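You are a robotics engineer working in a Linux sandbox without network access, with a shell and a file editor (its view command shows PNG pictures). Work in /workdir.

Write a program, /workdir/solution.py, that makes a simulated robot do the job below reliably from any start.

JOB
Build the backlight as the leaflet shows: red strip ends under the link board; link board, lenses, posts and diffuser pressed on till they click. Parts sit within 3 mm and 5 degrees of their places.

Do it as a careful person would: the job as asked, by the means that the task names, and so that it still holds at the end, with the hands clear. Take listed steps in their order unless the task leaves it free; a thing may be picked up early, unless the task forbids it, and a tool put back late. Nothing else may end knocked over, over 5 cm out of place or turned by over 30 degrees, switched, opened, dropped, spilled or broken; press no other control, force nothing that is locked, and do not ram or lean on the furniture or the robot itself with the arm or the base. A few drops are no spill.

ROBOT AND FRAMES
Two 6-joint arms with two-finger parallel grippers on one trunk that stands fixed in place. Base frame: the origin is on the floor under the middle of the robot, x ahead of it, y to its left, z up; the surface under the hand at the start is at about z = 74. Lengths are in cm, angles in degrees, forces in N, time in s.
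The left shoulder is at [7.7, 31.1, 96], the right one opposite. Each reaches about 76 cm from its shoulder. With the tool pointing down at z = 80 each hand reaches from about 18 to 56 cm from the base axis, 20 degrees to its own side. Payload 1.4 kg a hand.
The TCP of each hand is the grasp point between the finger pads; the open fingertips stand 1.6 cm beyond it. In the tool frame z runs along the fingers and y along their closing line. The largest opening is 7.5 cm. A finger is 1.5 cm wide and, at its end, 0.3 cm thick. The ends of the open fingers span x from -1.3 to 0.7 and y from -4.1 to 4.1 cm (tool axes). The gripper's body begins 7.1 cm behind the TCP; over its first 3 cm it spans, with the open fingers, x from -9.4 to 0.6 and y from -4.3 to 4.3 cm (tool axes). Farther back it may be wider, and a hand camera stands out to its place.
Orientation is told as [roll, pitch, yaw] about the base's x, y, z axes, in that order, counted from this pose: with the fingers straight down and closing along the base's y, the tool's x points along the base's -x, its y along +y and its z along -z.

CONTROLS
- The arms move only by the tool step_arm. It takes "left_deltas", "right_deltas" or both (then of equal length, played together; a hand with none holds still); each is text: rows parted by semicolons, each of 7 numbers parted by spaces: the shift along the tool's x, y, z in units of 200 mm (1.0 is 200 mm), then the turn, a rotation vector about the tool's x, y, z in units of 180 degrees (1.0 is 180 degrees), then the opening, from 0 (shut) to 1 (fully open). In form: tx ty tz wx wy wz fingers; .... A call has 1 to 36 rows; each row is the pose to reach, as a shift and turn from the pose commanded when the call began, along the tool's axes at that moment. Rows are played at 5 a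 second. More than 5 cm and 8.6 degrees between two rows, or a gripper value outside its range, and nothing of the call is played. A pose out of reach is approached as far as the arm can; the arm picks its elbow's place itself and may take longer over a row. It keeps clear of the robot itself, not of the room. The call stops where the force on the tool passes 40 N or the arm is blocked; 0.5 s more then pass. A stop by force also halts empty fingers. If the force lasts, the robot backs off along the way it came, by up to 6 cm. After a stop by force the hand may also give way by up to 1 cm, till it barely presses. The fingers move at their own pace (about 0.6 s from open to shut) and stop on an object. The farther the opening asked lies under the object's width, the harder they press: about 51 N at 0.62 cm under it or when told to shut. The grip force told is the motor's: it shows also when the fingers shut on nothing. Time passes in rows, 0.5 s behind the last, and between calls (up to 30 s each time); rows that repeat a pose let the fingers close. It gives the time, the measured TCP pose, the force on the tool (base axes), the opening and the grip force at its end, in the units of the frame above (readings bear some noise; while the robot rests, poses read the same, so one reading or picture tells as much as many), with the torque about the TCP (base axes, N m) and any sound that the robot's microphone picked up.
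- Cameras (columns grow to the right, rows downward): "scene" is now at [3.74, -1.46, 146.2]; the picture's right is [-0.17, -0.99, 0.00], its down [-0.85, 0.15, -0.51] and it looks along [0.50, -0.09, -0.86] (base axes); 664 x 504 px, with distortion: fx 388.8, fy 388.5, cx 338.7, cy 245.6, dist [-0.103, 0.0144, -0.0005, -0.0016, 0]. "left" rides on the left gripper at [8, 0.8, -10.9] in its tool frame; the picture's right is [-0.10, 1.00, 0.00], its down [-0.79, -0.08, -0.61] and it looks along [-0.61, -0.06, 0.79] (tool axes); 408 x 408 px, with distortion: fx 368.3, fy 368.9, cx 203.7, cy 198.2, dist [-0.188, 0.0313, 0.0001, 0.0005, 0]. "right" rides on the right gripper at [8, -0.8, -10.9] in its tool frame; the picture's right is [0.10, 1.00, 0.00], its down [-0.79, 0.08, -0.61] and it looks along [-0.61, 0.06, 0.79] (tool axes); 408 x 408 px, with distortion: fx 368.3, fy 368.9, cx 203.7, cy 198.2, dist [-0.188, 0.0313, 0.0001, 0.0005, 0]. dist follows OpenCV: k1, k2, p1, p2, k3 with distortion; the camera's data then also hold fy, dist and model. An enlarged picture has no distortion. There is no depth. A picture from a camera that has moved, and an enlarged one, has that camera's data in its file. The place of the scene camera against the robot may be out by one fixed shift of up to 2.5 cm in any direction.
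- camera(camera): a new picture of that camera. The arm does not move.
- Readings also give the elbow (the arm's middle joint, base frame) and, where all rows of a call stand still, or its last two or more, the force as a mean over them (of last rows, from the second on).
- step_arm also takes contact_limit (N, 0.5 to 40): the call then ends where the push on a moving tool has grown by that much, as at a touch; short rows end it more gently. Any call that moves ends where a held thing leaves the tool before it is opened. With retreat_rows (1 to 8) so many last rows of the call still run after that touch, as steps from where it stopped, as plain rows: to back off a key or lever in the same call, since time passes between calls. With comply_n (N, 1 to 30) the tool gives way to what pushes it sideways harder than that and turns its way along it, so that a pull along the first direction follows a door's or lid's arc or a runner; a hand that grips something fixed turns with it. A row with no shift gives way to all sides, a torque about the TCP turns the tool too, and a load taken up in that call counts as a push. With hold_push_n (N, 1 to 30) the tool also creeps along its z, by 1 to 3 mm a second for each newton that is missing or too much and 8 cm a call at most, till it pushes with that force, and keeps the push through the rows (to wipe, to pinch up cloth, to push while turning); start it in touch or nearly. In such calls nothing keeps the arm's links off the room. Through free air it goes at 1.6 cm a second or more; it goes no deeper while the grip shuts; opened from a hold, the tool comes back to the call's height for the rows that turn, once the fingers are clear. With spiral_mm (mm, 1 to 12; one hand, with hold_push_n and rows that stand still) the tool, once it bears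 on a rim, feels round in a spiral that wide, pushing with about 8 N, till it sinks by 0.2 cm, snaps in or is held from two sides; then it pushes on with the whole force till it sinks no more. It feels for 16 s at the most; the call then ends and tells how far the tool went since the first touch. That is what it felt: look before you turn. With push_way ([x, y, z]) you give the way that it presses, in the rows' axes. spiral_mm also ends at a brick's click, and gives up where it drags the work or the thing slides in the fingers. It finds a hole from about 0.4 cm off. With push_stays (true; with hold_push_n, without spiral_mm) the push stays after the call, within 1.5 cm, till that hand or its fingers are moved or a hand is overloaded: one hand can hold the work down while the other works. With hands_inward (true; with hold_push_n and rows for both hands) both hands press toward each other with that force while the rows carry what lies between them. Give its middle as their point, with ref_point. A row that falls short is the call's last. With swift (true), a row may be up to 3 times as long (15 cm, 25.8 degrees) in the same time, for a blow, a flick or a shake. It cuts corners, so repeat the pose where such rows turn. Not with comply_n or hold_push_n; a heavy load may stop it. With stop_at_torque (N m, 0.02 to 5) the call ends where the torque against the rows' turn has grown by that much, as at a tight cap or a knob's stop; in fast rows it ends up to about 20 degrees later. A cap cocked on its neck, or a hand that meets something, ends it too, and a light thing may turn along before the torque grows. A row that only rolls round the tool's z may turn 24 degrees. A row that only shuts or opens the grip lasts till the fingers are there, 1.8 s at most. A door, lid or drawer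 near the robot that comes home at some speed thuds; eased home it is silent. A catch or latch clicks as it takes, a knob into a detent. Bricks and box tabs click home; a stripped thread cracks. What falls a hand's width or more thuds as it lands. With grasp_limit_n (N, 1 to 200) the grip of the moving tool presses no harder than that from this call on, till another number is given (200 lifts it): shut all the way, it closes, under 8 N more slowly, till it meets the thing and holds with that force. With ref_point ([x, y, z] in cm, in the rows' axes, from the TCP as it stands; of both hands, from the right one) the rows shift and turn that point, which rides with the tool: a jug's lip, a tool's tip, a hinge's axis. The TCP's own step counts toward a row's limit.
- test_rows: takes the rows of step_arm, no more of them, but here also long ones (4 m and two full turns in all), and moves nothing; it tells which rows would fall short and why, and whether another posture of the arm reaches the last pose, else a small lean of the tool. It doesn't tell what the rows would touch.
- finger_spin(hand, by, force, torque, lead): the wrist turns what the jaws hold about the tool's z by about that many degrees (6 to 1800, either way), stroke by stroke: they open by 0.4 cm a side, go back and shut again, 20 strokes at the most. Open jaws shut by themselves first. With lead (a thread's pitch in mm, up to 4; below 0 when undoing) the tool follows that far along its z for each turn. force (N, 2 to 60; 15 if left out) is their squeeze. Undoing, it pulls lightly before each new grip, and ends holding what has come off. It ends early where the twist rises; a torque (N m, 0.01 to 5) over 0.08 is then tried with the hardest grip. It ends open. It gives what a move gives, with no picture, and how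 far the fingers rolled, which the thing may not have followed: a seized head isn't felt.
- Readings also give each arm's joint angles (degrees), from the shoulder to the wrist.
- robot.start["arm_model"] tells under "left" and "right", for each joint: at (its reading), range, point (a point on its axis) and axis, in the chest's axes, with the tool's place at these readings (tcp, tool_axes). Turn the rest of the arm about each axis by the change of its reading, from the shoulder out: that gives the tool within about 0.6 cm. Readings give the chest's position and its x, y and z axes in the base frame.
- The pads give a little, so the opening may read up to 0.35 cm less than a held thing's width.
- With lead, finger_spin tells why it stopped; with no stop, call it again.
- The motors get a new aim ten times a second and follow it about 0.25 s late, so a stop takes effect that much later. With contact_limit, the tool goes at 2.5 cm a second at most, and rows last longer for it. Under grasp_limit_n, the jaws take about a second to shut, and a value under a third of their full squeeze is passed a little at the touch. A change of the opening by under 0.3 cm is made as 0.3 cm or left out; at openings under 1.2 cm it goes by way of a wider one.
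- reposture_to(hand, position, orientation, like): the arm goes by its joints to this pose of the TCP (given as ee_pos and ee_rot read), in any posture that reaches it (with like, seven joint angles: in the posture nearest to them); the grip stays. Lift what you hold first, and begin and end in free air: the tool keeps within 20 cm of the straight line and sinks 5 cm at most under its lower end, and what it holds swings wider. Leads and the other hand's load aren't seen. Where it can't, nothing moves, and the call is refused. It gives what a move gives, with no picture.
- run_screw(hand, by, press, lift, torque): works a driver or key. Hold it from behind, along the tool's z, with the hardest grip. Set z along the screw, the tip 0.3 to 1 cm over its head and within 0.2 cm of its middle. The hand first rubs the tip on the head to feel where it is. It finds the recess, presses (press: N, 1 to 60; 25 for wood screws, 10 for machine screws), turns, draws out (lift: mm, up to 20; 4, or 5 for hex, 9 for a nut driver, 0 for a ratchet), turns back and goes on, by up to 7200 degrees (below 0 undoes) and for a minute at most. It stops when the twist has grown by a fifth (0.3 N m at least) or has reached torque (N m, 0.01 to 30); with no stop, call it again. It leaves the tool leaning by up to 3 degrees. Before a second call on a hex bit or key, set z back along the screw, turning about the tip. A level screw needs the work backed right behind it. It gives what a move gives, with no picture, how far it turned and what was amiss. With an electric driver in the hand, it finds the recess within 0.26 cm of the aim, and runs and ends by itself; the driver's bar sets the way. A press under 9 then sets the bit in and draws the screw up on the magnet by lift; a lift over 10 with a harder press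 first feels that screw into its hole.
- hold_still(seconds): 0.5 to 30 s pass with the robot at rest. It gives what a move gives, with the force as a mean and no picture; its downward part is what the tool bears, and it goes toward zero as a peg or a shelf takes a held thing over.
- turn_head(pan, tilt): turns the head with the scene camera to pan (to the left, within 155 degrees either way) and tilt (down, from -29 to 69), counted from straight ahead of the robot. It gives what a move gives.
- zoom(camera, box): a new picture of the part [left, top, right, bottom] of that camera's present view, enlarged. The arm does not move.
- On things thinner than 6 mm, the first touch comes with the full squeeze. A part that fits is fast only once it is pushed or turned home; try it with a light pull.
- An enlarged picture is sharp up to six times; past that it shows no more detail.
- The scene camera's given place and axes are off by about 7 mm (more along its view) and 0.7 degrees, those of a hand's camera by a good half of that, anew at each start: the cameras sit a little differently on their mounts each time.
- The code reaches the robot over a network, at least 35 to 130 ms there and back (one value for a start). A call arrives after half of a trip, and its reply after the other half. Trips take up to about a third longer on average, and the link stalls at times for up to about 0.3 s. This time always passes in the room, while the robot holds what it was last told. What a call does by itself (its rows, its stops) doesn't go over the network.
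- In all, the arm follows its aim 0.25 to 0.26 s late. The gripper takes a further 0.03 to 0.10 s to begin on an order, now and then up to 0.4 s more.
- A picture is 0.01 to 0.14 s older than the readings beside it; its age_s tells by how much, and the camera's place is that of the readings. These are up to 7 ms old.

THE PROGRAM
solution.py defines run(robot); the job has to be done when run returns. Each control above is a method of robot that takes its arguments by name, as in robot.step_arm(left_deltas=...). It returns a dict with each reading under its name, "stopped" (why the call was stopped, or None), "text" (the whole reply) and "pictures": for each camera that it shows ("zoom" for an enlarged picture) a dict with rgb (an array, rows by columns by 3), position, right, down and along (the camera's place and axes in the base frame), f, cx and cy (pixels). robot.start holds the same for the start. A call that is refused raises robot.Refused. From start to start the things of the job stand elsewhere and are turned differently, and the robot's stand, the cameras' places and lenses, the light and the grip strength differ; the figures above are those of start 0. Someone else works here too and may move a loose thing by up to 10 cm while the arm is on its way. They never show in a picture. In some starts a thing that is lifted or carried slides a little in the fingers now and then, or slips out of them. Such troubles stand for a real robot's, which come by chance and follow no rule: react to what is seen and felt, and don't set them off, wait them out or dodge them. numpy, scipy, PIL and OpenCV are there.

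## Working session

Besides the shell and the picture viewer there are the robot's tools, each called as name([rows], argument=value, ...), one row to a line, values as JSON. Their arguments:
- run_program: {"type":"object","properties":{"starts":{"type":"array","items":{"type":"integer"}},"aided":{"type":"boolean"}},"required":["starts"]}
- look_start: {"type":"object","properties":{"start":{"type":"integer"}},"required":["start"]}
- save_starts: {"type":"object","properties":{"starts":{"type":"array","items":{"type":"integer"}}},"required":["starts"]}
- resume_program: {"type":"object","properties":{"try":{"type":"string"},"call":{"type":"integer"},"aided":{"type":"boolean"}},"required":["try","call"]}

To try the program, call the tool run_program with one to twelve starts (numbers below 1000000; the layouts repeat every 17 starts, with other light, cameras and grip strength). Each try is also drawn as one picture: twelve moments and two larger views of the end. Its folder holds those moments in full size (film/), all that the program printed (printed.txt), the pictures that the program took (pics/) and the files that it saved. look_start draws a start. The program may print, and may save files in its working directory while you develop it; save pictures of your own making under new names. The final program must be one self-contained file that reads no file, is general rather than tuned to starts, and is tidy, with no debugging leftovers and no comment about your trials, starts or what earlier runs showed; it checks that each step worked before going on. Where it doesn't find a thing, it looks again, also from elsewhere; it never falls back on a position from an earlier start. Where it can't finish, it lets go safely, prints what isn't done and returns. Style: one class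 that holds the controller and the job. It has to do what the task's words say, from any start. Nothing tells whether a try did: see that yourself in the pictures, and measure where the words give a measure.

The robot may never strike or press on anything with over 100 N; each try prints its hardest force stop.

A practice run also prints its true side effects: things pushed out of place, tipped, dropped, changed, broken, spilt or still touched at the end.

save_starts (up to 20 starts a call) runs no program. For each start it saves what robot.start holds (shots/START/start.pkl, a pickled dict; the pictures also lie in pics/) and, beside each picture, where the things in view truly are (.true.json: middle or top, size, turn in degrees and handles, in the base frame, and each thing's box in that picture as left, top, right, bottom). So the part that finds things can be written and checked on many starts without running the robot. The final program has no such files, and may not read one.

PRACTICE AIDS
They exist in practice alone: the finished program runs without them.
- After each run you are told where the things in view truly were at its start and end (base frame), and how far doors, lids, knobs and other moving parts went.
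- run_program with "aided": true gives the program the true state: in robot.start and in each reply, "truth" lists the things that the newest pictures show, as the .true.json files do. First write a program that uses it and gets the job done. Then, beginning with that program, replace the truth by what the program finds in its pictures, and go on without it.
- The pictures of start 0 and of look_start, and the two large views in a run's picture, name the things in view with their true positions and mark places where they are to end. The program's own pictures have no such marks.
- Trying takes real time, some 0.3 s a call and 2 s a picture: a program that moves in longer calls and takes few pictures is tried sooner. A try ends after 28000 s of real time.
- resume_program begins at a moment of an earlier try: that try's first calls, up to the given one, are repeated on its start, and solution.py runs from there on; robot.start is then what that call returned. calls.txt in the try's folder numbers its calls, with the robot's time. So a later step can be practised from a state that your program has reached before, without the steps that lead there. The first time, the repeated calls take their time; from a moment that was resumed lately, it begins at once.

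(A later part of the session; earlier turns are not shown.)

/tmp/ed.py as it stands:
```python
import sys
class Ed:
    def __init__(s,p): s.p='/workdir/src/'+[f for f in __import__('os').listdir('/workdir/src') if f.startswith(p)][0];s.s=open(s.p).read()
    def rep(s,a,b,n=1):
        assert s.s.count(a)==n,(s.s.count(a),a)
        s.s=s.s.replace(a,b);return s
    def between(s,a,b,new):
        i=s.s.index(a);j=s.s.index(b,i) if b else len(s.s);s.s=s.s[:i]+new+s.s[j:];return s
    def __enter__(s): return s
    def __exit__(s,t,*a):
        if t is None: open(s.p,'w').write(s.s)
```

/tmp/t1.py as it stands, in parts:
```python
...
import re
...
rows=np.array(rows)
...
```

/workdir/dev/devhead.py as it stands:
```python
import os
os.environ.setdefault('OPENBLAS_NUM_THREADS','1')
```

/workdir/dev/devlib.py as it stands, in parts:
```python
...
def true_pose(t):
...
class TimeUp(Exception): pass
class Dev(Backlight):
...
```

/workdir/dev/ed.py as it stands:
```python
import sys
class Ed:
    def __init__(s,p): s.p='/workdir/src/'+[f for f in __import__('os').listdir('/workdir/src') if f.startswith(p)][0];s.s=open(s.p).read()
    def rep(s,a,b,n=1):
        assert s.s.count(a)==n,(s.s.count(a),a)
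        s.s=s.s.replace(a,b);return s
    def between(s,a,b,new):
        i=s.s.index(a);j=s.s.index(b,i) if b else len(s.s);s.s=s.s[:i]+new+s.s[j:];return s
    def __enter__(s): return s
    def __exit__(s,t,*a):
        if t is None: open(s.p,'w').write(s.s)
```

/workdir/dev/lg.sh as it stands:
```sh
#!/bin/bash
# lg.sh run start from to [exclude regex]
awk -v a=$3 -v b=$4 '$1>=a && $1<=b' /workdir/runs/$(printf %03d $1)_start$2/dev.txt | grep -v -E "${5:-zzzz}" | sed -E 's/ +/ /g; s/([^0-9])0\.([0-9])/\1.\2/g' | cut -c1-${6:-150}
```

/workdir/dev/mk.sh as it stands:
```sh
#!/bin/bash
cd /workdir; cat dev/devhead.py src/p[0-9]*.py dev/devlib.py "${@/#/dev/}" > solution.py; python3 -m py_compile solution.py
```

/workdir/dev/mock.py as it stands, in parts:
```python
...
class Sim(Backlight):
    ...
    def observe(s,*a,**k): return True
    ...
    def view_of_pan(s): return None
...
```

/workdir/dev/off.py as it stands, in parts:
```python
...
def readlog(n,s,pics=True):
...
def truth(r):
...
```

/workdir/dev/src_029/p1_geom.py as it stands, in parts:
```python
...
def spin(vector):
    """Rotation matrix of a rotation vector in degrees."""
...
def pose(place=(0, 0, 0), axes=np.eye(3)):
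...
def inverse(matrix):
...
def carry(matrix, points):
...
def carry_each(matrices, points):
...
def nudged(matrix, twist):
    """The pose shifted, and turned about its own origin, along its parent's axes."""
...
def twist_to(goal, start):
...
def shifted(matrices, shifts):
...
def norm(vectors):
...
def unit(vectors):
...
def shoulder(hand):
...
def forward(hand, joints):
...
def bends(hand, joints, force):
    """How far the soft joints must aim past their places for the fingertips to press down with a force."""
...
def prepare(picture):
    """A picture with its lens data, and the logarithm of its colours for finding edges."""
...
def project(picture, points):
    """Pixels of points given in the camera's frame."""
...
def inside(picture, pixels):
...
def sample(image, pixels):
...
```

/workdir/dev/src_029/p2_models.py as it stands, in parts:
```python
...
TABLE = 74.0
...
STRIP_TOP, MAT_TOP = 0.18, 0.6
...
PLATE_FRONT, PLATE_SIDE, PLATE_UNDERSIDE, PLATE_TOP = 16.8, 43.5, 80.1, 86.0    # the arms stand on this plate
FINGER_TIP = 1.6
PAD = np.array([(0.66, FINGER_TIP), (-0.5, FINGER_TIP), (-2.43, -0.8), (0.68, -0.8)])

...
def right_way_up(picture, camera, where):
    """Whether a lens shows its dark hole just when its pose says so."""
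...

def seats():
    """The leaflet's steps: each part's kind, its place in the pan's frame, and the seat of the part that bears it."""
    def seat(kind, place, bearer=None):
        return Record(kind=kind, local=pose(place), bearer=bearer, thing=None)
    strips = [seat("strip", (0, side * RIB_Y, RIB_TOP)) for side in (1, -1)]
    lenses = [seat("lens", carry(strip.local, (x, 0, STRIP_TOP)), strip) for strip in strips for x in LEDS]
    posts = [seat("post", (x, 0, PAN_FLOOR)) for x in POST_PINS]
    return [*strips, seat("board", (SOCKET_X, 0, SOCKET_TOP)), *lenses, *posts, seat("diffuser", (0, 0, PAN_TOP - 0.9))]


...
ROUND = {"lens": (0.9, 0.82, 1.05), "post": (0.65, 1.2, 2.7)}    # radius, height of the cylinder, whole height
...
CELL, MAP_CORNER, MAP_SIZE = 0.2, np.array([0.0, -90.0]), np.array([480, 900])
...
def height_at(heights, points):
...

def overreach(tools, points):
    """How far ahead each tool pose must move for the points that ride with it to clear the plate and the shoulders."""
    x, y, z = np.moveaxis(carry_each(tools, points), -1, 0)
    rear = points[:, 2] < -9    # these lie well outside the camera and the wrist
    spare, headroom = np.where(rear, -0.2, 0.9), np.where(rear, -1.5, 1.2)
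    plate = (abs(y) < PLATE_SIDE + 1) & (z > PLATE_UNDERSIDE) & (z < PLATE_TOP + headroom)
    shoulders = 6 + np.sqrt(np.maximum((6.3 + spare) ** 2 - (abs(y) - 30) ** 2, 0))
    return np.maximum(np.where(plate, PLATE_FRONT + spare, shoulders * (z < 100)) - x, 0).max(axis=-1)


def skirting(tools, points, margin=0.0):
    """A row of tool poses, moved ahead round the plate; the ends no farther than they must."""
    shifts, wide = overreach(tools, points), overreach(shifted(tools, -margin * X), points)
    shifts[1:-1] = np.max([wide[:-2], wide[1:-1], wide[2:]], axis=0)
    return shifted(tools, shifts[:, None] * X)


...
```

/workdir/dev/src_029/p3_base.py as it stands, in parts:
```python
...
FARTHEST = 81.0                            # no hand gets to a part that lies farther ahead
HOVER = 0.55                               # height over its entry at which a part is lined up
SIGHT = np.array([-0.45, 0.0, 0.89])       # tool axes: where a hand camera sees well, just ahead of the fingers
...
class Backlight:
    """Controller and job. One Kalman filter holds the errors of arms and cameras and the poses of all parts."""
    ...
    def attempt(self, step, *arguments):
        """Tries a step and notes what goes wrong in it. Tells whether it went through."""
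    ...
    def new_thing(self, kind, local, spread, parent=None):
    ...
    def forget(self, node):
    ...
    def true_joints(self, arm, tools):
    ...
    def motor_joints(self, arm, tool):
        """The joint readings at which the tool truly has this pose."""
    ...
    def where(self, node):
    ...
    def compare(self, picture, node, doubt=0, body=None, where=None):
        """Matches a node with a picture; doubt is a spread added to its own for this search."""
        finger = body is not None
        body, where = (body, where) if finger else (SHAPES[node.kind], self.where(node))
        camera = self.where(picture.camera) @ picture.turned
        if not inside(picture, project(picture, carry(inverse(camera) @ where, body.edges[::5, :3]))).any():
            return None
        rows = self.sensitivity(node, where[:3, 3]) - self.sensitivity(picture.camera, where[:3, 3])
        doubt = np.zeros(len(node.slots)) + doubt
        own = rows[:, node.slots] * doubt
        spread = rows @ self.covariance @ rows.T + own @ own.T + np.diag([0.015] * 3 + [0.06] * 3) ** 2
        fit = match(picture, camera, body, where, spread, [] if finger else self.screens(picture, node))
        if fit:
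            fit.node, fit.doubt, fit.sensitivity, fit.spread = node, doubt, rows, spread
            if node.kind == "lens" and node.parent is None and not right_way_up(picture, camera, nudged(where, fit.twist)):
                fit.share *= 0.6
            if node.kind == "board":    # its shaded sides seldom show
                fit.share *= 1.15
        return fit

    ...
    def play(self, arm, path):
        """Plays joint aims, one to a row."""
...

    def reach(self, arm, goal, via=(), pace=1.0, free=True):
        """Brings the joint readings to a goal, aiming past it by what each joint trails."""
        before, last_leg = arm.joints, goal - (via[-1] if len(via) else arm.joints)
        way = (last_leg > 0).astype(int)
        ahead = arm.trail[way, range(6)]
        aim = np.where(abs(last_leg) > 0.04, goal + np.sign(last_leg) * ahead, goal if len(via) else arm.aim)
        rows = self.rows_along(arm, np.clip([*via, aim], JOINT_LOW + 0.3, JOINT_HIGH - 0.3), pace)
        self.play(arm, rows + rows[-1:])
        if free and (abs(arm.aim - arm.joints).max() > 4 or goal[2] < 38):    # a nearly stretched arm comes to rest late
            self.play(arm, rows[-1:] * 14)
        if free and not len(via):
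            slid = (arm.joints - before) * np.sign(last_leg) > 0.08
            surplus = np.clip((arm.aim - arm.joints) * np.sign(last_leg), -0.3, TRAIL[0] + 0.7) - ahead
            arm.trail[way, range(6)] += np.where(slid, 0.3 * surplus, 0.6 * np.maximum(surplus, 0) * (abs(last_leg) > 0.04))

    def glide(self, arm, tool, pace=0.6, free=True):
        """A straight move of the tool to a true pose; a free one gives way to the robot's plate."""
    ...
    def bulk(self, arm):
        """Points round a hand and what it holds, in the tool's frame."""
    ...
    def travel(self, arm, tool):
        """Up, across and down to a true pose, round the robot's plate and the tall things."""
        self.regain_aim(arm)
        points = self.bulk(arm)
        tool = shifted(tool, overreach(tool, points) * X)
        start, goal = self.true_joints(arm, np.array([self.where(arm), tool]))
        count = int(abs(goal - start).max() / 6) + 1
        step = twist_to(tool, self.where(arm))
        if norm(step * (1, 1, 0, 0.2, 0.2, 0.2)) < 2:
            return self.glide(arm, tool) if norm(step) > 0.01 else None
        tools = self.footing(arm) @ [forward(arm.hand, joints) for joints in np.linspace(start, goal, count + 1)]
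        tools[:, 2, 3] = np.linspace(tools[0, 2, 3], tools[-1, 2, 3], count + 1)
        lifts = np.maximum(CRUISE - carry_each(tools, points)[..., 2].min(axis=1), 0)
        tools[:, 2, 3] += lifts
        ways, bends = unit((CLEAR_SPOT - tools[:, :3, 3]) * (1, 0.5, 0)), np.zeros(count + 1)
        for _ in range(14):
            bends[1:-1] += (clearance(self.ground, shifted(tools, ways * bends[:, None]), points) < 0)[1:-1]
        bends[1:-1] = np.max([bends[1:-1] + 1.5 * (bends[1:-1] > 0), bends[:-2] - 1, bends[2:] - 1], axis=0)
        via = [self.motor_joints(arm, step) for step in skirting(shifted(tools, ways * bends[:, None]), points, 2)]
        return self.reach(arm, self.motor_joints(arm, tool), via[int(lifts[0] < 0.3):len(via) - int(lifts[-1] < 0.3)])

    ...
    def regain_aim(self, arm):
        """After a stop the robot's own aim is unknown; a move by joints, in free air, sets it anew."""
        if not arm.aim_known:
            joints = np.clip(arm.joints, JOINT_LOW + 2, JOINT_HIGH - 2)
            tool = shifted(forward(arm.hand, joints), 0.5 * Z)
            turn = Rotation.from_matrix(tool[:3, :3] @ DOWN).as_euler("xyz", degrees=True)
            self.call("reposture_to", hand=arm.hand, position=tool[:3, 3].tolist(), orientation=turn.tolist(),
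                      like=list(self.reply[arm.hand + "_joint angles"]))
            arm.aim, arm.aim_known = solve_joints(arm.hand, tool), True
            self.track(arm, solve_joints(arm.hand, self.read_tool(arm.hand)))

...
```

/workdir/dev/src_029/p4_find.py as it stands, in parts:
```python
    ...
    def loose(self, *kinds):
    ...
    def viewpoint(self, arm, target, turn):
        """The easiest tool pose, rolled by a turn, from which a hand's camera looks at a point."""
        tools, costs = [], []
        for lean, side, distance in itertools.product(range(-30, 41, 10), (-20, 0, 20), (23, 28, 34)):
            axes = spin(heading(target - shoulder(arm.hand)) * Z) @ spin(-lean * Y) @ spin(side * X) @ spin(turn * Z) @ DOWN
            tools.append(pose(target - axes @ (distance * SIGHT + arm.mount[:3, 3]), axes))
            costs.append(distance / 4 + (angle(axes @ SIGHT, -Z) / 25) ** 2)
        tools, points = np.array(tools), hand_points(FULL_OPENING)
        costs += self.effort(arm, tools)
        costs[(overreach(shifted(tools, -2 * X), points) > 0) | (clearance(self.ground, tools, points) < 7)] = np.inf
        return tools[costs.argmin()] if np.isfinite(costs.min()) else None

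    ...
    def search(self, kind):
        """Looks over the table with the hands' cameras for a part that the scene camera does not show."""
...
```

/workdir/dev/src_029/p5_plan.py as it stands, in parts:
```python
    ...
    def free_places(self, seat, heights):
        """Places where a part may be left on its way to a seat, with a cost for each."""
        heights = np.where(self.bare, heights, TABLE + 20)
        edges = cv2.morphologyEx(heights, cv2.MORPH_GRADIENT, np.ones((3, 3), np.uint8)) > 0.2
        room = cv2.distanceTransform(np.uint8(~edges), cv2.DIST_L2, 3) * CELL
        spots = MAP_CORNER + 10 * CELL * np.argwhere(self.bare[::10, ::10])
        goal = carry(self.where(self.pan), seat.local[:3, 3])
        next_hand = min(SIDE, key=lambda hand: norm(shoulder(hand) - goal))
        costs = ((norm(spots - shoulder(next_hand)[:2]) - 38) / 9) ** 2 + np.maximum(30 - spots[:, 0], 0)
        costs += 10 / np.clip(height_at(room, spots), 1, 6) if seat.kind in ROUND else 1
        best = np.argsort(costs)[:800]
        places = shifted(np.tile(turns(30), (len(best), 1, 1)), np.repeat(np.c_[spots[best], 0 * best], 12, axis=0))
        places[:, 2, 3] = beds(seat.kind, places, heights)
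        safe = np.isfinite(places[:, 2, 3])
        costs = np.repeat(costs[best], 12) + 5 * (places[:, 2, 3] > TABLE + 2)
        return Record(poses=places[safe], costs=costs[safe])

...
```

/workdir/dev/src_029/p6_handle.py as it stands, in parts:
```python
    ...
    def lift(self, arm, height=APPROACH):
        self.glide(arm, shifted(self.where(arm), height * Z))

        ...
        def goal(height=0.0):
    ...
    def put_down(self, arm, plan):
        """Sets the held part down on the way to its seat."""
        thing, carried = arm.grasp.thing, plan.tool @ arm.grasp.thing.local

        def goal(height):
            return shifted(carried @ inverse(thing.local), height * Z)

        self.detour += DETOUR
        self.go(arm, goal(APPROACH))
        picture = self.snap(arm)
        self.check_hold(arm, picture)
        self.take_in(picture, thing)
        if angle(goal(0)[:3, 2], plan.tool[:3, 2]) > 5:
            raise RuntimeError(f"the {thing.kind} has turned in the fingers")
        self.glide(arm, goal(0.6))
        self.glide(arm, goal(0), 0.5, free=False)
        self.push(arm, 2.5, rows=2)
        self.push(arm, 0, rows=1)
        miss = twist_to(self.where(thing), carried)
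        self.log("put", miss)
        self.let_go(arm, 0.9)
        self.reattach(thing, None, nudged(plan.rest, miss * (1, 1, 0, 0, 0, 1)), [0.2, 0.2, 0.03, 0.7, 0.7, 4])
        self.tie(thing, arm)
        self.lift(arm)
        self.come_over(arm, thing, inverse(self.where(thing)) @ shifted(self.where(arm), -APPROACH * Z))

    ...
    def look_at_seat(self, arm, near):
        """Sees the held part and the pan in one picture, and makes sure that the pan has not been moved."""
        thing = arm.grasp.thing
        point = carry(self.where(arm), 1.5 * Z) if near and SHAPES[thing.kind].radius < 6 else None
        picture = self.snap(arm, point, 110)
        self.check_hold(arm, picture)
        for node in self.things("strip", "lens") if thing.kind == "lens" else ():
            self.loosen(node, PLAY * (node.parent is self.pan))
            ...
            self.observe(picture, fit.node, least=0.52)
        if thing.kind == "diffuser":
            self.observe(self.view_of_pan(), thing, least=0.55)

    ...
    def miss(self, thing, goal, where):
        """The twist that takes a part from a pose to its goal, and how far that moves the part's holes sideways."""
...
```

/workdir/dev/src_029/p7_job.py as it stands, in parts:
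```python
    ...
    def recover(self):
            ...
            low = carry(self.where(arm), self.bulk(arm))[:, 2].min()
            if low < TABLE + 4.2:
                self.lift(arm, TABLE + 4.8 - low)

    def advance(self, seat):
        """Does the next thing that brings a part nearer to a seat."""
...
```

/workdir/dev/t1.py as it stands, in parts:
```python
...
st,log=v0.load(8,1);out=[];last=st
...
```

```bash
cd /workdir/dev; export PYTHONPATH=$PYTHONPATH:.; cat > /tmp/e.py <<'E'
from ed import Ed
with Ed('p2') as e:
    e.rep('''def overreach(tools, points):
    """How far ahead each tool pose must move for the points that ride with it to clear the plate and the shoulders."""
    x, y, z = np.moveaxis(carry_each(tools, points), -1, 0)''','''def overreach(tools, points, margin=0.0):
    """How far ahead each tool pose must move for the points that ride with it to clear the plate and the shoulders."""
    x, y, z = np.moveaxis(carry_each(tools, points), -1, 0)''')
    e.rep("(6.3 + spare) ** 2","(7.2 + spare) ** 2")
    e.rep("shoulders * (z < 100)) - x, 0)","shoulders * (z < 100)) + margin - x, 0)")
    e.rep('''def skirting(tools, points, margin=0.0):
    """A row of tool poses, moved ahead round the plate; the ends no farther than they must."""
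    shifts, wide = overreach(tools, points), overreach(shifted(tools, -margin * X), points)''','''def skirting(tools, points, margin=LEEWAY):
    """A row of tool poses, moved ahead round the plate; the ends no farther than they must."""
    shifts, wide = overreach(tools, points, LEEWAY), overreach(tools, points, margin)''')
    e.rep("FINGER_TIP = 1.6\n","LEEWAY = 0.6    # between the plate and a hand in free air\nFINGER_TIP = 1.6\n")
    e.rep('''def seats():''','''def right_way_round(picture, camera, where):
    """Whether a strip shows neither white at its red end nor red elsewhere."""
    points = np.array([[(x, y, 0.66 if x < -10 else STRIP_TOP) for y in (-0.4, 0.4)] for x in (-10.8, *np.arange(-8, 11, 0.6))])
    pixels = project(picture, carry(inverse(camera) @ where, points))
    red, green, _ = np.moveaxis(sample(picture.rgb, pixels) * inside(picture, pixels)[..., None], -1, 0)
    return not (green[0] > np.maximum(0.8 * red[0], 170)).all() and (red[1:] > 2 * green[1:] + 20).sum() < 2


def seats():''')
with Ed('p3') as e:
    e.rep('''            if node.kind == "lens" and node.parent is None and not right_way_up(picture, camera, nudged(where, fit.twist)):
                fit.share *= 0.6
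''','''            plausible = {"lens": right_way_up, "strip": right_way_round}.get(node.kind)
            if plausible and node.parent is None and not plausible(picture, camera, nudged(where, fit.twist)):
                fit.share *= 0.6
''')
    e.rep('''        if free and (abs(arm.aim - arm.joints).max() > 4 or goal[2] < 38):    # a nearly stretched arm comes to rest late
            self.play(arm, rows[-1:] * 14)
''','''        if free and (abs(arm.aim - arm.joints).max() > 4 or self.lag(arm) > 2.4 or goal[2] < STRETCHED + 6):
            self.play(arm, rows[-1:] * 14)    # a nearly stretched arm comes to rest late
            if self.lag(arm) > 2.8:
                arm.aim, arm.aim_known = arm.joints, False
                raise RuntimeError(f"the {arm.hand} arm does not follow its aim")
''')
    e.rep('''    def reach(self, arm, goal,''','''    def lag(self, arm):
        return norm(twist_to(forward(arm.hand, arm.aim), forward(arm.hand, arm.joints))[:3])

    def drawn_in(self, arm, tool):
        """A pose in free air, brought a little nearer to the shoulder if it would stretch the arm."""
        tools = shifted(tool, np.outer(np.arange(0, 3, 0.1), unit((shoulder(arm.hand) - tool[:3, 3]) * (1, 1, 0))))
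        return tools[np.minimum(self.true_joints(arm, tools)[:, 2], STRETCHED).argmax()]

    def reach(self, arm, goal,''')
    e.rep("tool = shifted(tool, overreach(tool, points) * X)","tool = self.drawn_in(arm, shifted(tool, overreach(tool, points, LEEWAY) * X))")
    e.rep('''        via = [self.motor_joints(arm, step) for step in skirting(shifted(tools, ways * bends[:, None]), points, 2)]
''','''        tools = skirting(shifted(tools, ways * bends[:, None]), points, 2)
        via = [self.motor_joints(arm, self.drawn_in(arm, step)) for step in tools]
''')
    e.rep('''            tool = shifted(forward(arm.hand, joints), 0.5 * Z)
''','''            tool = self.drawn_in(arm, shifted(forward(arm.hand, joints), 0.5 * Z))
            tool = shifted(tool, overreach(tool, self.bulk(arm), 2) * X)
''')
    e.rep("HOVER = 0.55 ","STRETCHED = 32                             # angle of the elbow under which the arm follows badly\nHOVER = 0.55 ")
with Ed('p4') as e:
    e.rep("overreach(shifted(tools, -2 * X), points) > 0","overreach(tools, points, 2) > 0")
with Ed('p5') as e:
    e.rep('''        costs += 10 / np.clip(height_at(room, spots), 1, 6) if seat.kind in ROUND else 1
''','''        costs += 10 / np.clip(height_at(room, spots), 1, 6) if seat.kind in ROUND else 1
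        costs += np.maximum(4 - height_at(inland, spots) / 2, 0)
''')
    e.rep('''        room = cv2.distanceTransform(np.uint8(~edges), cv2.DIST_L2, 3) * CELL
''','''        room, inland = (cv2.distanceTransform(np.uint8(mask), cv2.DIST_L2, 3) * CELL for mask in (~edges, self.bare))
''')
with Ed('p6') as e:
    e.rep("self.glide(arm, shifted(self.where(arm), height * Z))","self.glide(arm, self.drawn_in(arm, shifted(self.where(arm), height * Z)))")
    e.rep('''        self.log("put", miss)
''','''        self.log("put", miss)
        if norm(miss[:3]) > 1.5:
            self.setbacks.append(plan.tool)
            raise RuntimeError(f"the {thing.kind} does not come down on the table")
''')
    e.rep('''        if thing.kind == "diffuser":
            self.observe(self.view_of_pan(), thing, least=0.55)''','''        if thing.kind == "diffuser" or abs(arm.grasp.hold[0, 3]) > 6:    # the hand's camera misses its far end
            self.observe(self.view_of_pan(), thing, least=0.55)''')
with Ed('p7') as e:
    e.rep('''            if low < TABLE + 4.2:
                self.lift(arm, TABLE + 4.8 - low)
''','''            if low < TABLE + 4.2:
                self.lift(arm, TABLE + 4.8 - low)
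            arm.aim_known &= self.lag(arm) < 1.6
''')
E
python /tmp/e.py; python /tmp/t1.py | tail -12; cat mock.py | head -70; cat mockall.sh
```

```text
 [  30.     0.     0.   -60.    86.    20.     0. ]
 [  30.     0.     0.   100.    82.    22.5    0. ]
 [  30.     0.     0.   100.    86.    20.5    0. ]
 [  30.     0.     0.   100.    90.    19.     0. ]
 [  30.     0.     0.  -100.    82.    22.5    0. ]
 [  30.     0.     0.  -100.    86.    20.5    0. ]
 [  30.     0.     0.  -100.    90.    19.     0. ]
 [  30.    25.     0.     0.    75.5   30.5    0. ]
 [  30.    25.     0.     0.    79.    30.5   -1.5]
 [   5.     0.     0.     0.    86.    20.     0. ]]
(array([ 0,  2, 16, 39, 51, 57, 39, 11,  5,  8,  6,  3]), array([-1.25, -0.75, -0.25,  0.25,  0.75,  1.25,  1.75,  2.25,  2.75,  3.25,  3.75,  4.25,  4.75]))
left hand would fall short: row 22, 23, 24, 25, 26, 27, 28, 29, 30, 31, 32, 33, 34, 35, 36 (row 22: the arm would meet the robot's body; short by 0.3 cm and 0.0 degrees; no clear posture reaches the last pose from here)
from off import *
from d3 import load
import copy,warnings
warnings.simplefilter('ignore',DeprecationWarning)
class Mock:
    Refused=KeyError
    def __init__(s,d,start):
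        s.start=start;s.d=d;s.r=dict(d.reply);s.cmd={h:d.read_tool(h) for h in SIDE};s.t=0;s.calls=0;s.pics=0;s.warn=[]
    def out(s,**k):
        r=dict(s.r,time_s=s.t,stopped=None,heard=None,text="",**k);return r
    def step_arm(s,**k):
        (key,txt),=k.items();h=key[:-7];rows=np.array([[float(x) for x in r.split()] for r in txt.split(';')]);prev=s.cmd[h];a=s.d.arms[h]
        assert len(rows)<=36
        for r in rows:
            T=s.cmd[h]@pose(r[:3]*20,spin(r[3:6]*180));st=inverse(prev)@T
            if norm(st[:3,3])>5 or norm(spin_of(st))>8.6: raise KeyError('row too long %s %s'%(norm(st[:3,3]),norm(spin_of(st))))
            j=solve_joints(h,T)
            if joint_margin(j)<0: s.warn.append('limit %s %s'%(h,j))
            W=s.d.footing(a)@forward(h,j+s.d.joint_errors(a,j))
            if overreach(shifted(W,.7*X),s.d.bulk(a))>0: s.warn.append('plate %s %s'%(h,W[:3,3]))
            if not s.d.pushing and clearance(s.d.ground+(s.d.ground<75)*-5,W,s.d.bulk(a))<0: s.warn.append('tall %s %s'%(h,W[:3,3]))
            prev=T
        s.cmd[h]=T;s.t+=len(rows)/5+.7;s.calls+=1
        j=solve_joints(h,T)
        if not s.d.pushing: s.r[h+'_ee_pos']=T[:3,3];s.r[h+'_ee_rot']=Rotation.from_matrix(T[:3,:3]@DOWN).as_euler('xyz',degrees=True)
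        w=rows[-1,6]*7.5;s.r[h+'_width']=max(w,s.d.between.get(h,0)-.1)
        r=s.out()
        if s.d.pushing>10: r['heard']='snap'
        return r
    def turn_head(s,**k): return s.out()
class Sim(Backlight):
    pushing=0;between={}
    def survey(s): 
        for a in s.arms.values(): s.park(a)
        s.up_to_date=True;s.robot.pics+=6;return False
    def snap(s,*a): s.robot.pics+=1
    def take_in(s,p,*b): return s.things()
    def observe(s,*a,**k): return True
    def compare(s,*a,**k): return None
    def view_of_pan(s): return None
    def inspect(s): pass
    def rummage(s,*a): pass
    def peer(s,*a): pass
    def push(s,a,f,rows=3):
        s.pushing=f+1e-3;Backlight.push(s,a,f,rows);s.pushing=0
    def pick(s,g): s.between={g.arm.hand:g.width};s.story.append('%s%s%.0f%s'%(g.thing.kind[0],g.arm.hand[0].upper(),g.effort,'t'*int(g.thin)));Backlight.pick(s,g)
    def let_go(s,a,g): Backlight.let_go(s,a,g);s.between={}
    def put_down(s,a,p): s.story.append('v%d@%.1f'%(p.flips,carry(p.rest,SHAPES[a.grasp.thing.kind].corners)[:,2].min()-74));Backlight.put_down(s,a,p)
    def drag(s,p):
        W=s.where(p.thing);s.story.append('DRAG');Backlight.drag(s,p);s.new_thing(p.thing.kind,shifted(W,DRAG*p.way),[.1]*6)
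    def note(s,t): s.story.append('<%s>'%t)
    def install(s,a,seat,turn): Backlight.install(s,a,seat,turn);s.story.append('|')
def loadc(run_,st):
    f='/tmp/surv_%d_%d.pk'%(run_,st)
    if not os.path.exists(f):
        d,T=load(run_,st);d.survey();del d.park;start=d.robot.start;d.robot=None;d.numbers=None;pickle.dump((d.__dict__,start),open(f,'wb'))
    D,start=pickle.load(open(f,'rb'));d=Sim.__new__(Sim);d.__dict__.update(D);d.numbers=itertools.count(1000);d.robot=Mock(d,start);d.story=[]
    for a in d.arms.values(): a.trail*=0;a.aim=a.joints
    return d
if __name__=='__main__':
  for a in sys.argv[2:]:
    run_,ss=a.split(':')
    for s in map(int,ss.split(',')):
        d=loadc(int(run_),s)
        if sys.argv[1]=='v': d.log=lambda *a:print('     ',*map(fmt,a))
        t0=time.time();d.build();R=d.robot
        print(s,'cpu %.0f t %.0f calls %d pics %d'%(time.time()-t0,R.t,R.calls,R.pics),' '.join(d.story),len(R.warn),R.warn[:1],flush=True)
cd /workdir/dev; python3 mock.py q 8:1,7,8,12 9:15 > /tmp/r1.txt 2>&1 & python3 mock.py q 9:0,3,5,9,10,13 > /tmp/r2.txt 2>&1; wait; cat /tmp/r1.txt /tmp/r2.txt | sed -E 's/(<[^>]*> )\1+/\1.. /g' | cut -c1-${1:-420}
```

```bash
cd /workdir/dev; export PYTHONPATH=$PYTHONPATH:.; rm -f /tmp/surv_*; (bash mockall.sh 600 > /tmp/mock_out.txt 2>&1 &) ; cat > xres.py <<'E'
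Dev.limit=900
_fp=Dev.find_pan
def find_pan(s,plan):
    first=s.pan is None
    r=_fp(s,plan)
    if first:
        P=s.where(s.pan);n=0
        for seat in s.seats[:2]:
            w=carry(P,seat.local[:3,3])
            th=s.new_thing('strip',seat.local.copy(),[.02]*6,s.pan)
            if s.observe(plan,th,least=.75): seat.thing=th
            else: s.forget(th)
    return r
Dev.find_pan=find_pan
_gb=Dev.get_bearings
def gb(s):
    for a in s.arms.values(): a.aim_known=False
    _gb(s)
Dev.get_bearings=gb
def fill(s,seat):
    s.log('==== SEAT',sum(x.thing is not None for x in s.seats),seat.kind);Backlight.fill(s,seat)
    raise TimeUp()
Dev.fill=fill
E
bash mk.sh xres.py
```

```text
(no output)
```

resume_program(try="029_start73", call=63, aided=true)

```text
start 73: the program ran to its end; ended at 118 s after 5 calls; force stops 0; side effects: none; picture: runs/030_start73/film.png
truly, at the start (base frame, cm): backlight pan middle [38.2, -7.8, 75.6], turned -91.0 degrees; light strip middle [19.6, 19.0, 75.6], turned -89.0 degrees; light strip middle [25.0, 19.1, 75.6], turned -89.0 degrees; link board middle [51.0, 17.7, 75.0], turned 80.0 degrees; frosted lens middle [53.0, 23.6, 74.5], turned -76.0 degrees; frosted lens middle [25.5, 1.6, 74.5], turned -151.0 degrees; frosted lens middle [54.7, -5.1, 74.5], turned -29.0 degrees; frosted lens middle [24.3, -9.3, 74.5], turned 10.0 degrees; frosted lens middle [49.8, 1.3, 74.5], turned 169.0 degrees; frosted lens middle [32.0, 25.7, 74.5], turned -161.0 degrees; frosted lens middle [32.0, 12.8, 74.5], turned 8.0 degrees; frosted lens middle [58.8, 33.2, 74.5], turned 128.0 degrees; support post middle [30.0, 34.8, 74.6], turned 22.0 degrees; support post middle [36.1, 6.5, 74.6], turned -88.0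 degrees; support post middle [46.3, 39.3, 74.6], turned 77.0 degrees; framed diffuser middle [37.6, -40.7, 75.0], turned -177.0 degrees
truly, at the end (base frame, cm): backlight pan middle [38.2, -7.8, 75.6], turned -91.0 degrees; light strip middle [19.6, 19.0, 75.6], turned -89.0 degrees; light strip middle [42.4, -7.9, 75.4], turned -91.0 degrees; link board middle [51.0, 17.7, 75.0], turned 80.0 degrees; frosted lens middle [53.0, 23.6, 74.5], turned -76.0 degrees; frosted lens middle [25.5, 1.6, 74.5], turned -151.0 degrees; frosted lens middle [54.7, -5.1, 74.5], turned -29.0 degrees; frosted lens middle [24.3, -9.3, 74.5], turned 10.0 degrees; frosted lens middle [49.8, 1.3, 74.5], turned 169.0 degrees; frosted lens middle [32.0, 25.7, 74.5], turned -161.0 degrees; frosted lens middle [32.0, 12.8, 74.5], turned 8.0 degrees; frosted lens middle [58.8, 33.2, 74.5], turned 128.0 degrees; support post middle [36.1, 6.5, 74.6], turned -88.0 degrees; framed diffuser middle [37.6, -40.7, 75.0], turned -177.0 degrees; strip rest middle [22.3, 19.1, 74.6], turned -89.0 degrees; parts board middle [42.5, 21.0, 74.3], turned -90.0 degrees
in drawn_in
    tools = shifted(tool, np.outer(np.arange(0, 3, 0.1), unit((shoulder(arm.hand) - tool[:3, 3]) * (1, 1, 0))))
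  File "solution.py", line 63, in shifted
    moved[..., :3, 3] += shifts
ValueError: non-broadcastable output operand with shape (3,) doesn't match the broadcast shape (30,3)

filled 0 t 118.3
```

```bash
cd /workdir/dev; export PYTHONPATH=$PYTHONPATH:.; pkill -f mock.py; cat > /tmp/e.py <<'E'
from ed import Ed
with Ed('p3') as e:
    e.rep('''        tools = shifted(tool, np.outer(np.arange(0, 3, 0.1), unit((shoulder(arm.hand) - tool[:3, 3]) * (1, 1, 0))))
''','''        back = unit((shoulder(arm.hand) - tool[:3, 3]) * (1, 1, 0))
        tools = np.array([shifted(tool, length * back) for length in np.arange(0, 3, 0.1)])
''')
E
python /tmp/e.py; timeout 500 python mock.py q 29:73 | cut -c1-700; cat > /tmp/t3.py <<'E'
from off import *
L=readlog(29,78)
for n in (74,77,86):
    r=L[n][2];p=list(r['pictures'].values())[0];pic=prepare(p)
    for t in truth(r):
        if 'light strip' in t['name'] and abs(t['yaw']-30)<3:
            W=true_pose(t)
            print(n,[right_way_round(pic,pic.told,W@pose(k*X,spin(a*Z))) for k,a in((0,0),(5.2,0),(-5.2,0),(3.6,180))])
E
python /tmp/t3.py
```

```text
73 cpu 53 t 623 calls 313 pics 186 sL2 | sL9 | bL1 | lL0 | lR0 | lR1 | lR2 | lL0 | lL0 | lL1 | lR2 | pL3 v0@0.0 pL0 | pL0 v1@0.0 pL4 v0@0.0 pL1 | pL15 v1@0.0 pR3 v0@0.0 pR0 | dR0 | <the backlight is built> 0 []
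74 [np.True_, False, np.True_, np.True_]
77 [np.True_, False, np.False_, np.True_]
86 [np.True_, np.True_, np.False_, np.True_]
```

```bash
cd /workdir/dev; export PYTHONPATH=$PYTHONPATH:.; bash mk.sh xres.py; (bash mockall.sh 600 > /tmp/mock_out.txt 2>&1 &)
```

```text
(no output)
```

resume_program(try="029_start73", call=63, aided=true)

```text
start 73: the program ran to its end; ended at 204 s after 61 calls; force stops 0; side effects: none; picture: runs/031_start73/film.png
truly, at the start (base frame, cm): backlight pan middle [38.2, -7.8, 75.6], turned -91.0 degrees; light strip middle [19.6, 19.0, 75.6], turned -89.0 degrees; light strip middle [25.0, 19.1, 75.6], turned -89.0 degrees; link board middle [51.0, 17.7, 75.0], turned 80.0 degrees; frosted lens middle [53.0, 23.6, 74.5], turned -76.0 degrees; frosted lens middle [25.5, 1.6, 74.5], turned -151.0 degrees; frosted lens middle [54.7, -5.1, 74.5], turned -29.0 degrees; frosted lens middle [24.3, -9.3, 74.5], turned 10.0 degrees; frosted lens middle [49.8, 1.3, 74.5], turned 169.0 degrees; frosted lens middle [32.0, 25.7, 74.5], turned -161.0 degrees; frosted lens middle [32.0, 12.8, 74.5], turned 8.0 degrees; frosted lens middle [58.8, 33.2, 74.5], turned 128.0 degrees; support post middle [30.0, 34.8, 74.6], turned 22.0 degrees; support post middle [36.1, 6.5, 74.6], turned -88.0 degrees; support post middle [46.3, 39.3, 74.6], turned 77.0 degrees; framed diffuser middle [37.6, -40.7, 75.0], turned -177.0 degrees
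truly, at the end (base frame, cm): backlight pan middle [38.2, -7.8, 75.6], turned -91.0 degrees; light strip middle [34.0, -7.7, 75.4], turned -91.0 degrees; light strip middle [42.4, -7.9, 75.4], turned -91.0 degrees; link board middle [51.0, 17.7, 75.0], turned 80.0 degrees; frosted lens middle [25.5, 1.6, 74.5], turned -151.0 degrees; frosted lens middle [54.7, -5.1, 74.5], turned -29.0 degrees; frosted lens middle [24.3, -9.3, 74.5], turned 10.0 degrees; frosted lens middle [32.0, 25.7, 74.5], turned -161.0 degrees; frosted lens middle [32.0, 12.8, 74.5], turned 8.0 degrees; support post middle [36.1, 6.5, 74.6], turned -88.0 degrees; framed diffuser middle [37.6, -40.7, 75.0], turned -177.0 degrees; parts board middle [42.5, 21.0, 74.3], turned -90.0 degrees; strip rest middle [22.3, 19.0, 74.6], turned -89.0 degrees; leaflet middle [71.2, -6.5, 87.3], turned -98.0 degrees
filled 2 t 203.8
```

```bash
cd /workdir/dev; export PYTHONPATH=$PYTHONPATH:.; bash lg.sh 31 73 0 70 "peak|guess|blot|seat \(" 130 | tail -32; sleep 420; cat /tmp/mock_out.txt
```

```text
9 122 obs False strip 13 [33.84 -6.36 75.08] .08 219 s3
9 122 SURVEY moved True {}
30 174 SURVEY moved False {}
30 174 ==== SEAT 1 strip
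30 174 pick strip left [20.37 19.32 75.22] 9.06 11.12 1.28 [-10.76 .23 1.95] 18.74 False
37 184 at grasp [.12 .00 -.05 .06 -.14 .02]
37 184 target err [-.12 -.01 -.03] tilt 1/0
38 185 width 1.30 [-.13 -.00 .01 -.05 -.14 -.04]
40 187 hold ((.87 78 1) (.88 78 1)) [-.14 -.05 .06 .29 -.43 -.05]
40 187 true err [-.17 -.05 -.03] tilt 1/0
40 187 holding 2.16 None
42 190 hold ((.99 78 0) (.99 78 0)) [.01 -.01 -.00 -.09 -.18 -.00]
42 190 true err [-.17 -.02 .10] tilt 1/1
45 193 hold ((.99 78 0) (.99 78 0)) [-.02 -.00 .01 .03 .11 .09]
45 193 true err [-.08 .02 -.00] tilt 1/2
48 195 hold ((.99 78 0) (.99 78 0)) [-.01 -.00 .01 .02 -.18 .04]
48 195 true err [-.03 .06 .06] tilt 1/2
49 195 miss .67 [-.02 -.02 .00 .05 .25 .08]
50 197 down [-.01 .02 .16 .15 -.13 .18]
51 197 hold ((.99 78 0) (.99 78 0)) [-.02 -.00 .02 .07 .05 .05]
51 197 true err [-.01 .02 .06] tilt 0/1
52 197 seen down [.00 .02 .15 .05 -.02 .18]
53 199 pushed [.04 .01 -.14 -.11 -.21 .09]
57 204 check True .06 [-.02 -.00 -.00 .32 -.13 .18]
57 204 TIME UP
1 cpu 25 t 656 calls 309 pics 178 sL1 | sL9 | bR12 v0@0.0 bR1 | lL0 | lL0 | lR1 | lR1 | lL1 | lL1 | lL2 | lL2 | pL2 v0@0.0 pR0 | pL3 v0@0.0 pR1 | pL3 v0@0.0 pR1 | dR1 | <the backlight is built> 4 ['tall left [60.68 21.04 81.78]']
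7 cpu 231 t 766 calls 374 pics 213 sR4 | sL8 v0@0.6 sL3t | bL1 | lR1 | lR0 | lL0 v0@0.0 lR0 | lL0 v0@0.0 lR0 | lL1 | lL1 | lL2 | lL5 v0@0.0 lR0 | pL4 v0@0.0 pR1 | pR0 v1@0.0 pR3 v0@0.0 pR0 | pL6 v1@0.0 pL3 v0@0.0 pR0 | dR2 | <the backlight is built> 1 ['tall left [63.84 11.74 81.67]']
8 cpu 255 t 841 calls 410 pics 225 sL1 v0@0.0 sR2t | sL8 v0@0.0 sR5t | bL1 v0@0.0 bR1 | lR0 | lR1 | lR7 | lL0 v0@0.0 lR1 | lL0 v0@0.0 lR0 | lL0 v0@0.0 lR0 | lL0 v0@0.0 lR0 | lL1 v0@0.0 lR1 | pL5 v0@0.0 pR0 | pR6 v0@0.0 pR0 | pL5 v0@0.0 pR1 | dR1 | <the backlight is built> 1 ['tall right [ 43.4  -29.72  82.85]']
12 cpu 59 t 776 calls 357 pics 209 sL2 | sL5 | bL3 | lL1 | lL1 | lR1 | lL2 | lL2 | lL3 | DRAG lL5 v0@0.0 lR0 | DRAG lL5 v0@0.0 lR0 | pL6 v0@0.0 pL0 | pL5 v0@0.0 pR0 | pL1 v1@0.0 pR4 v0@0.0 pR0 | dR0 | <the backlight is built> 0 []
15 cpu 54 t 669 calls 326 pics 186 sR2 | sR2 | bL5 v0@0.0 bR0 | lR0 | lR0 | lR1 | lR2 | lR2 | lL0 v0@0.0 lR0 | lL2 | lL2 | pL3 v0@0.0 pR0 | pL5 v0@0.0 pR0 | pL1 v0@0.0 pR0 | dR4 | <the backlight is built> 4 ['tall right [ 50.14 -43.82  83.81]']
0 cpu 112 t 739 calls 348 pics 200 sL3 | sL5 | DRAG bL9 v0@0.0 bR1 | lR0 | lL1 | lR4 | lR3 | lL2 | lL2 | lL0 v0@0.0 lR0 | lL6 v0@0.0 lR0 | pR5 v0@0.0 pR0 | pL3 v0@0.0 pR0 | pL4 v0@0.0 pR0 | dR1 | <the backlight is built> 0 []
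3 cpu 183 t 732 calls 352 pics 200 sR2 | sR10 | bR4 | lR2 | lR3 | lL0 v0@0.0 lR0 | lL0 v0@0.0 lR0 | lL1 | lL1 | lL1 | lL2 | pL2 v0@0.0 pR0 | pL0 v1@0.0 pR3 v0@0.0 pR0 | pL1 v1@0.0 pR3 v0@0.0 pR0 | dR1 | <the backlight is built> 0 []
5 cpu 55 t 624 calls 314 pics 186 sL2 | sL9 | bL1 | lR0 | lR0 | lR1 | lR1 | lL0 | lL0 | lR2 | lL1 | pL4 v0@0.0 pL0 | pL0 v1@0.0 pL3 v0@0.0 pR1 | pR12 v1@0.0 pR3 v0@0.0 pR0 | dR0 | <the backlight is built> 1 ['tall right [54.28 -8.22 80.03]']
9 cpu 76 t 768 calls 368 pics 214 sR1 | sL2t v0@1.2 sR1 | bR1 | lR0 | lR2 | lR1 | lR1 | lL2 | lL0 v0@0.0 lR0 | lR3 | lL4 v0@0.0 lR0 | pL4 v0@0.0 pR0 | pR2 v1@0.0 pR2 v0@0.0 pR0 | DRAG pL11 v1@0.0 pR3 v0@0.0 pR0 | dR1 | <the backlight is built> 0 []
10 cpu 132 t 864 calls 405 pics 228 sL3 | sL1 v0@0.0 sR2t | bL2 v0@0.0 bR1 | lR0 | lL1 | lR2 | lL0 v0@0.0 lR0 | lL2 | lL0 v0@0.0 lR0 | lR6 | DRAG lL7 v0@0.0 lR0 | pR3 v0@0.0 pR0 | pL8 v0@0.0 pR0 | DRAG pL10 v1@0.0 pL4 v0@0.0 pR0 | dR1 | <the backlight is built> 0 []
13 cpu 85 t 779 calls 367 pics 216 sR1 | sR1 | bR1 | lR0 | lR1 | lR3 | lL1 | lR4 | lL1 v0@0.0 lR0 | lL3 v0@0.0 lR0 | lL4 | pL3 v0@0.0 pR0 | DRAG pR3 v1@0.0 pR2 v0@0.0 pR0 | DRAG pR10 v1@0.0 pR3 v0@0.0 pR0 | dR0 | <the backlight is built> 1 ['tall right [ 47.7  -37.25  83.04]']
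```

```bash
cd /workdir/dev; export PYTHONPATH=$PYTHONPATH:.; cat > /tmp/e.py <<'E'
from ed import Ed
with Ed('p3') as e:
    e.rep('''        self.regain_aim(arm)
        points = self.bulk(arm)''','''        self.attempt(self.regain_aim, arm)
        points = self.bulk(arm)''')
with Ed('p7') as e:
    e.rep('''            arm.aim_known &= self.lag(arm) < 1.6
''','''            arm.aim_known &= self.lag(arm) < 1.6 and not afresh
        self.up_to_date &= not afresh
''')
    e.rep('''        """After a mishap: frees the hands from the work, and notes a part that has been lost."""
''','''        """After a mishap: frees the hands from the work, and notes a part that has been lost."""
        afresh = self.mishaps % 4 == 3    # when mishaps mount up, nothing is taken on trust
''')
    e.rep('''            self.search(seat.kind)
''','''            self.search(seat.kind)
            self.mishaps += 4 * (not self.loose(seat.kind))
''')
E
python /tmp/e.py; timeout 500 python mock.py q 29:73 | cut -c1-700; bash mk.sh
```

```text
73 cpu 50 t 623 calls 313 pics 186 sL2 | sL9 | bL1 | lL0 | lR0 | lR1 | lR2 | lL0 | lL0 | lL1 | lR2 | pL3 v0@0.0 pL0 | pL0 v1@0.0 pL4 v0@0.0 pL1 | pL15 v1@0.0 pR3 v0@0.0 pR0 | dR0 | <the backlight is built> 0 []
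```

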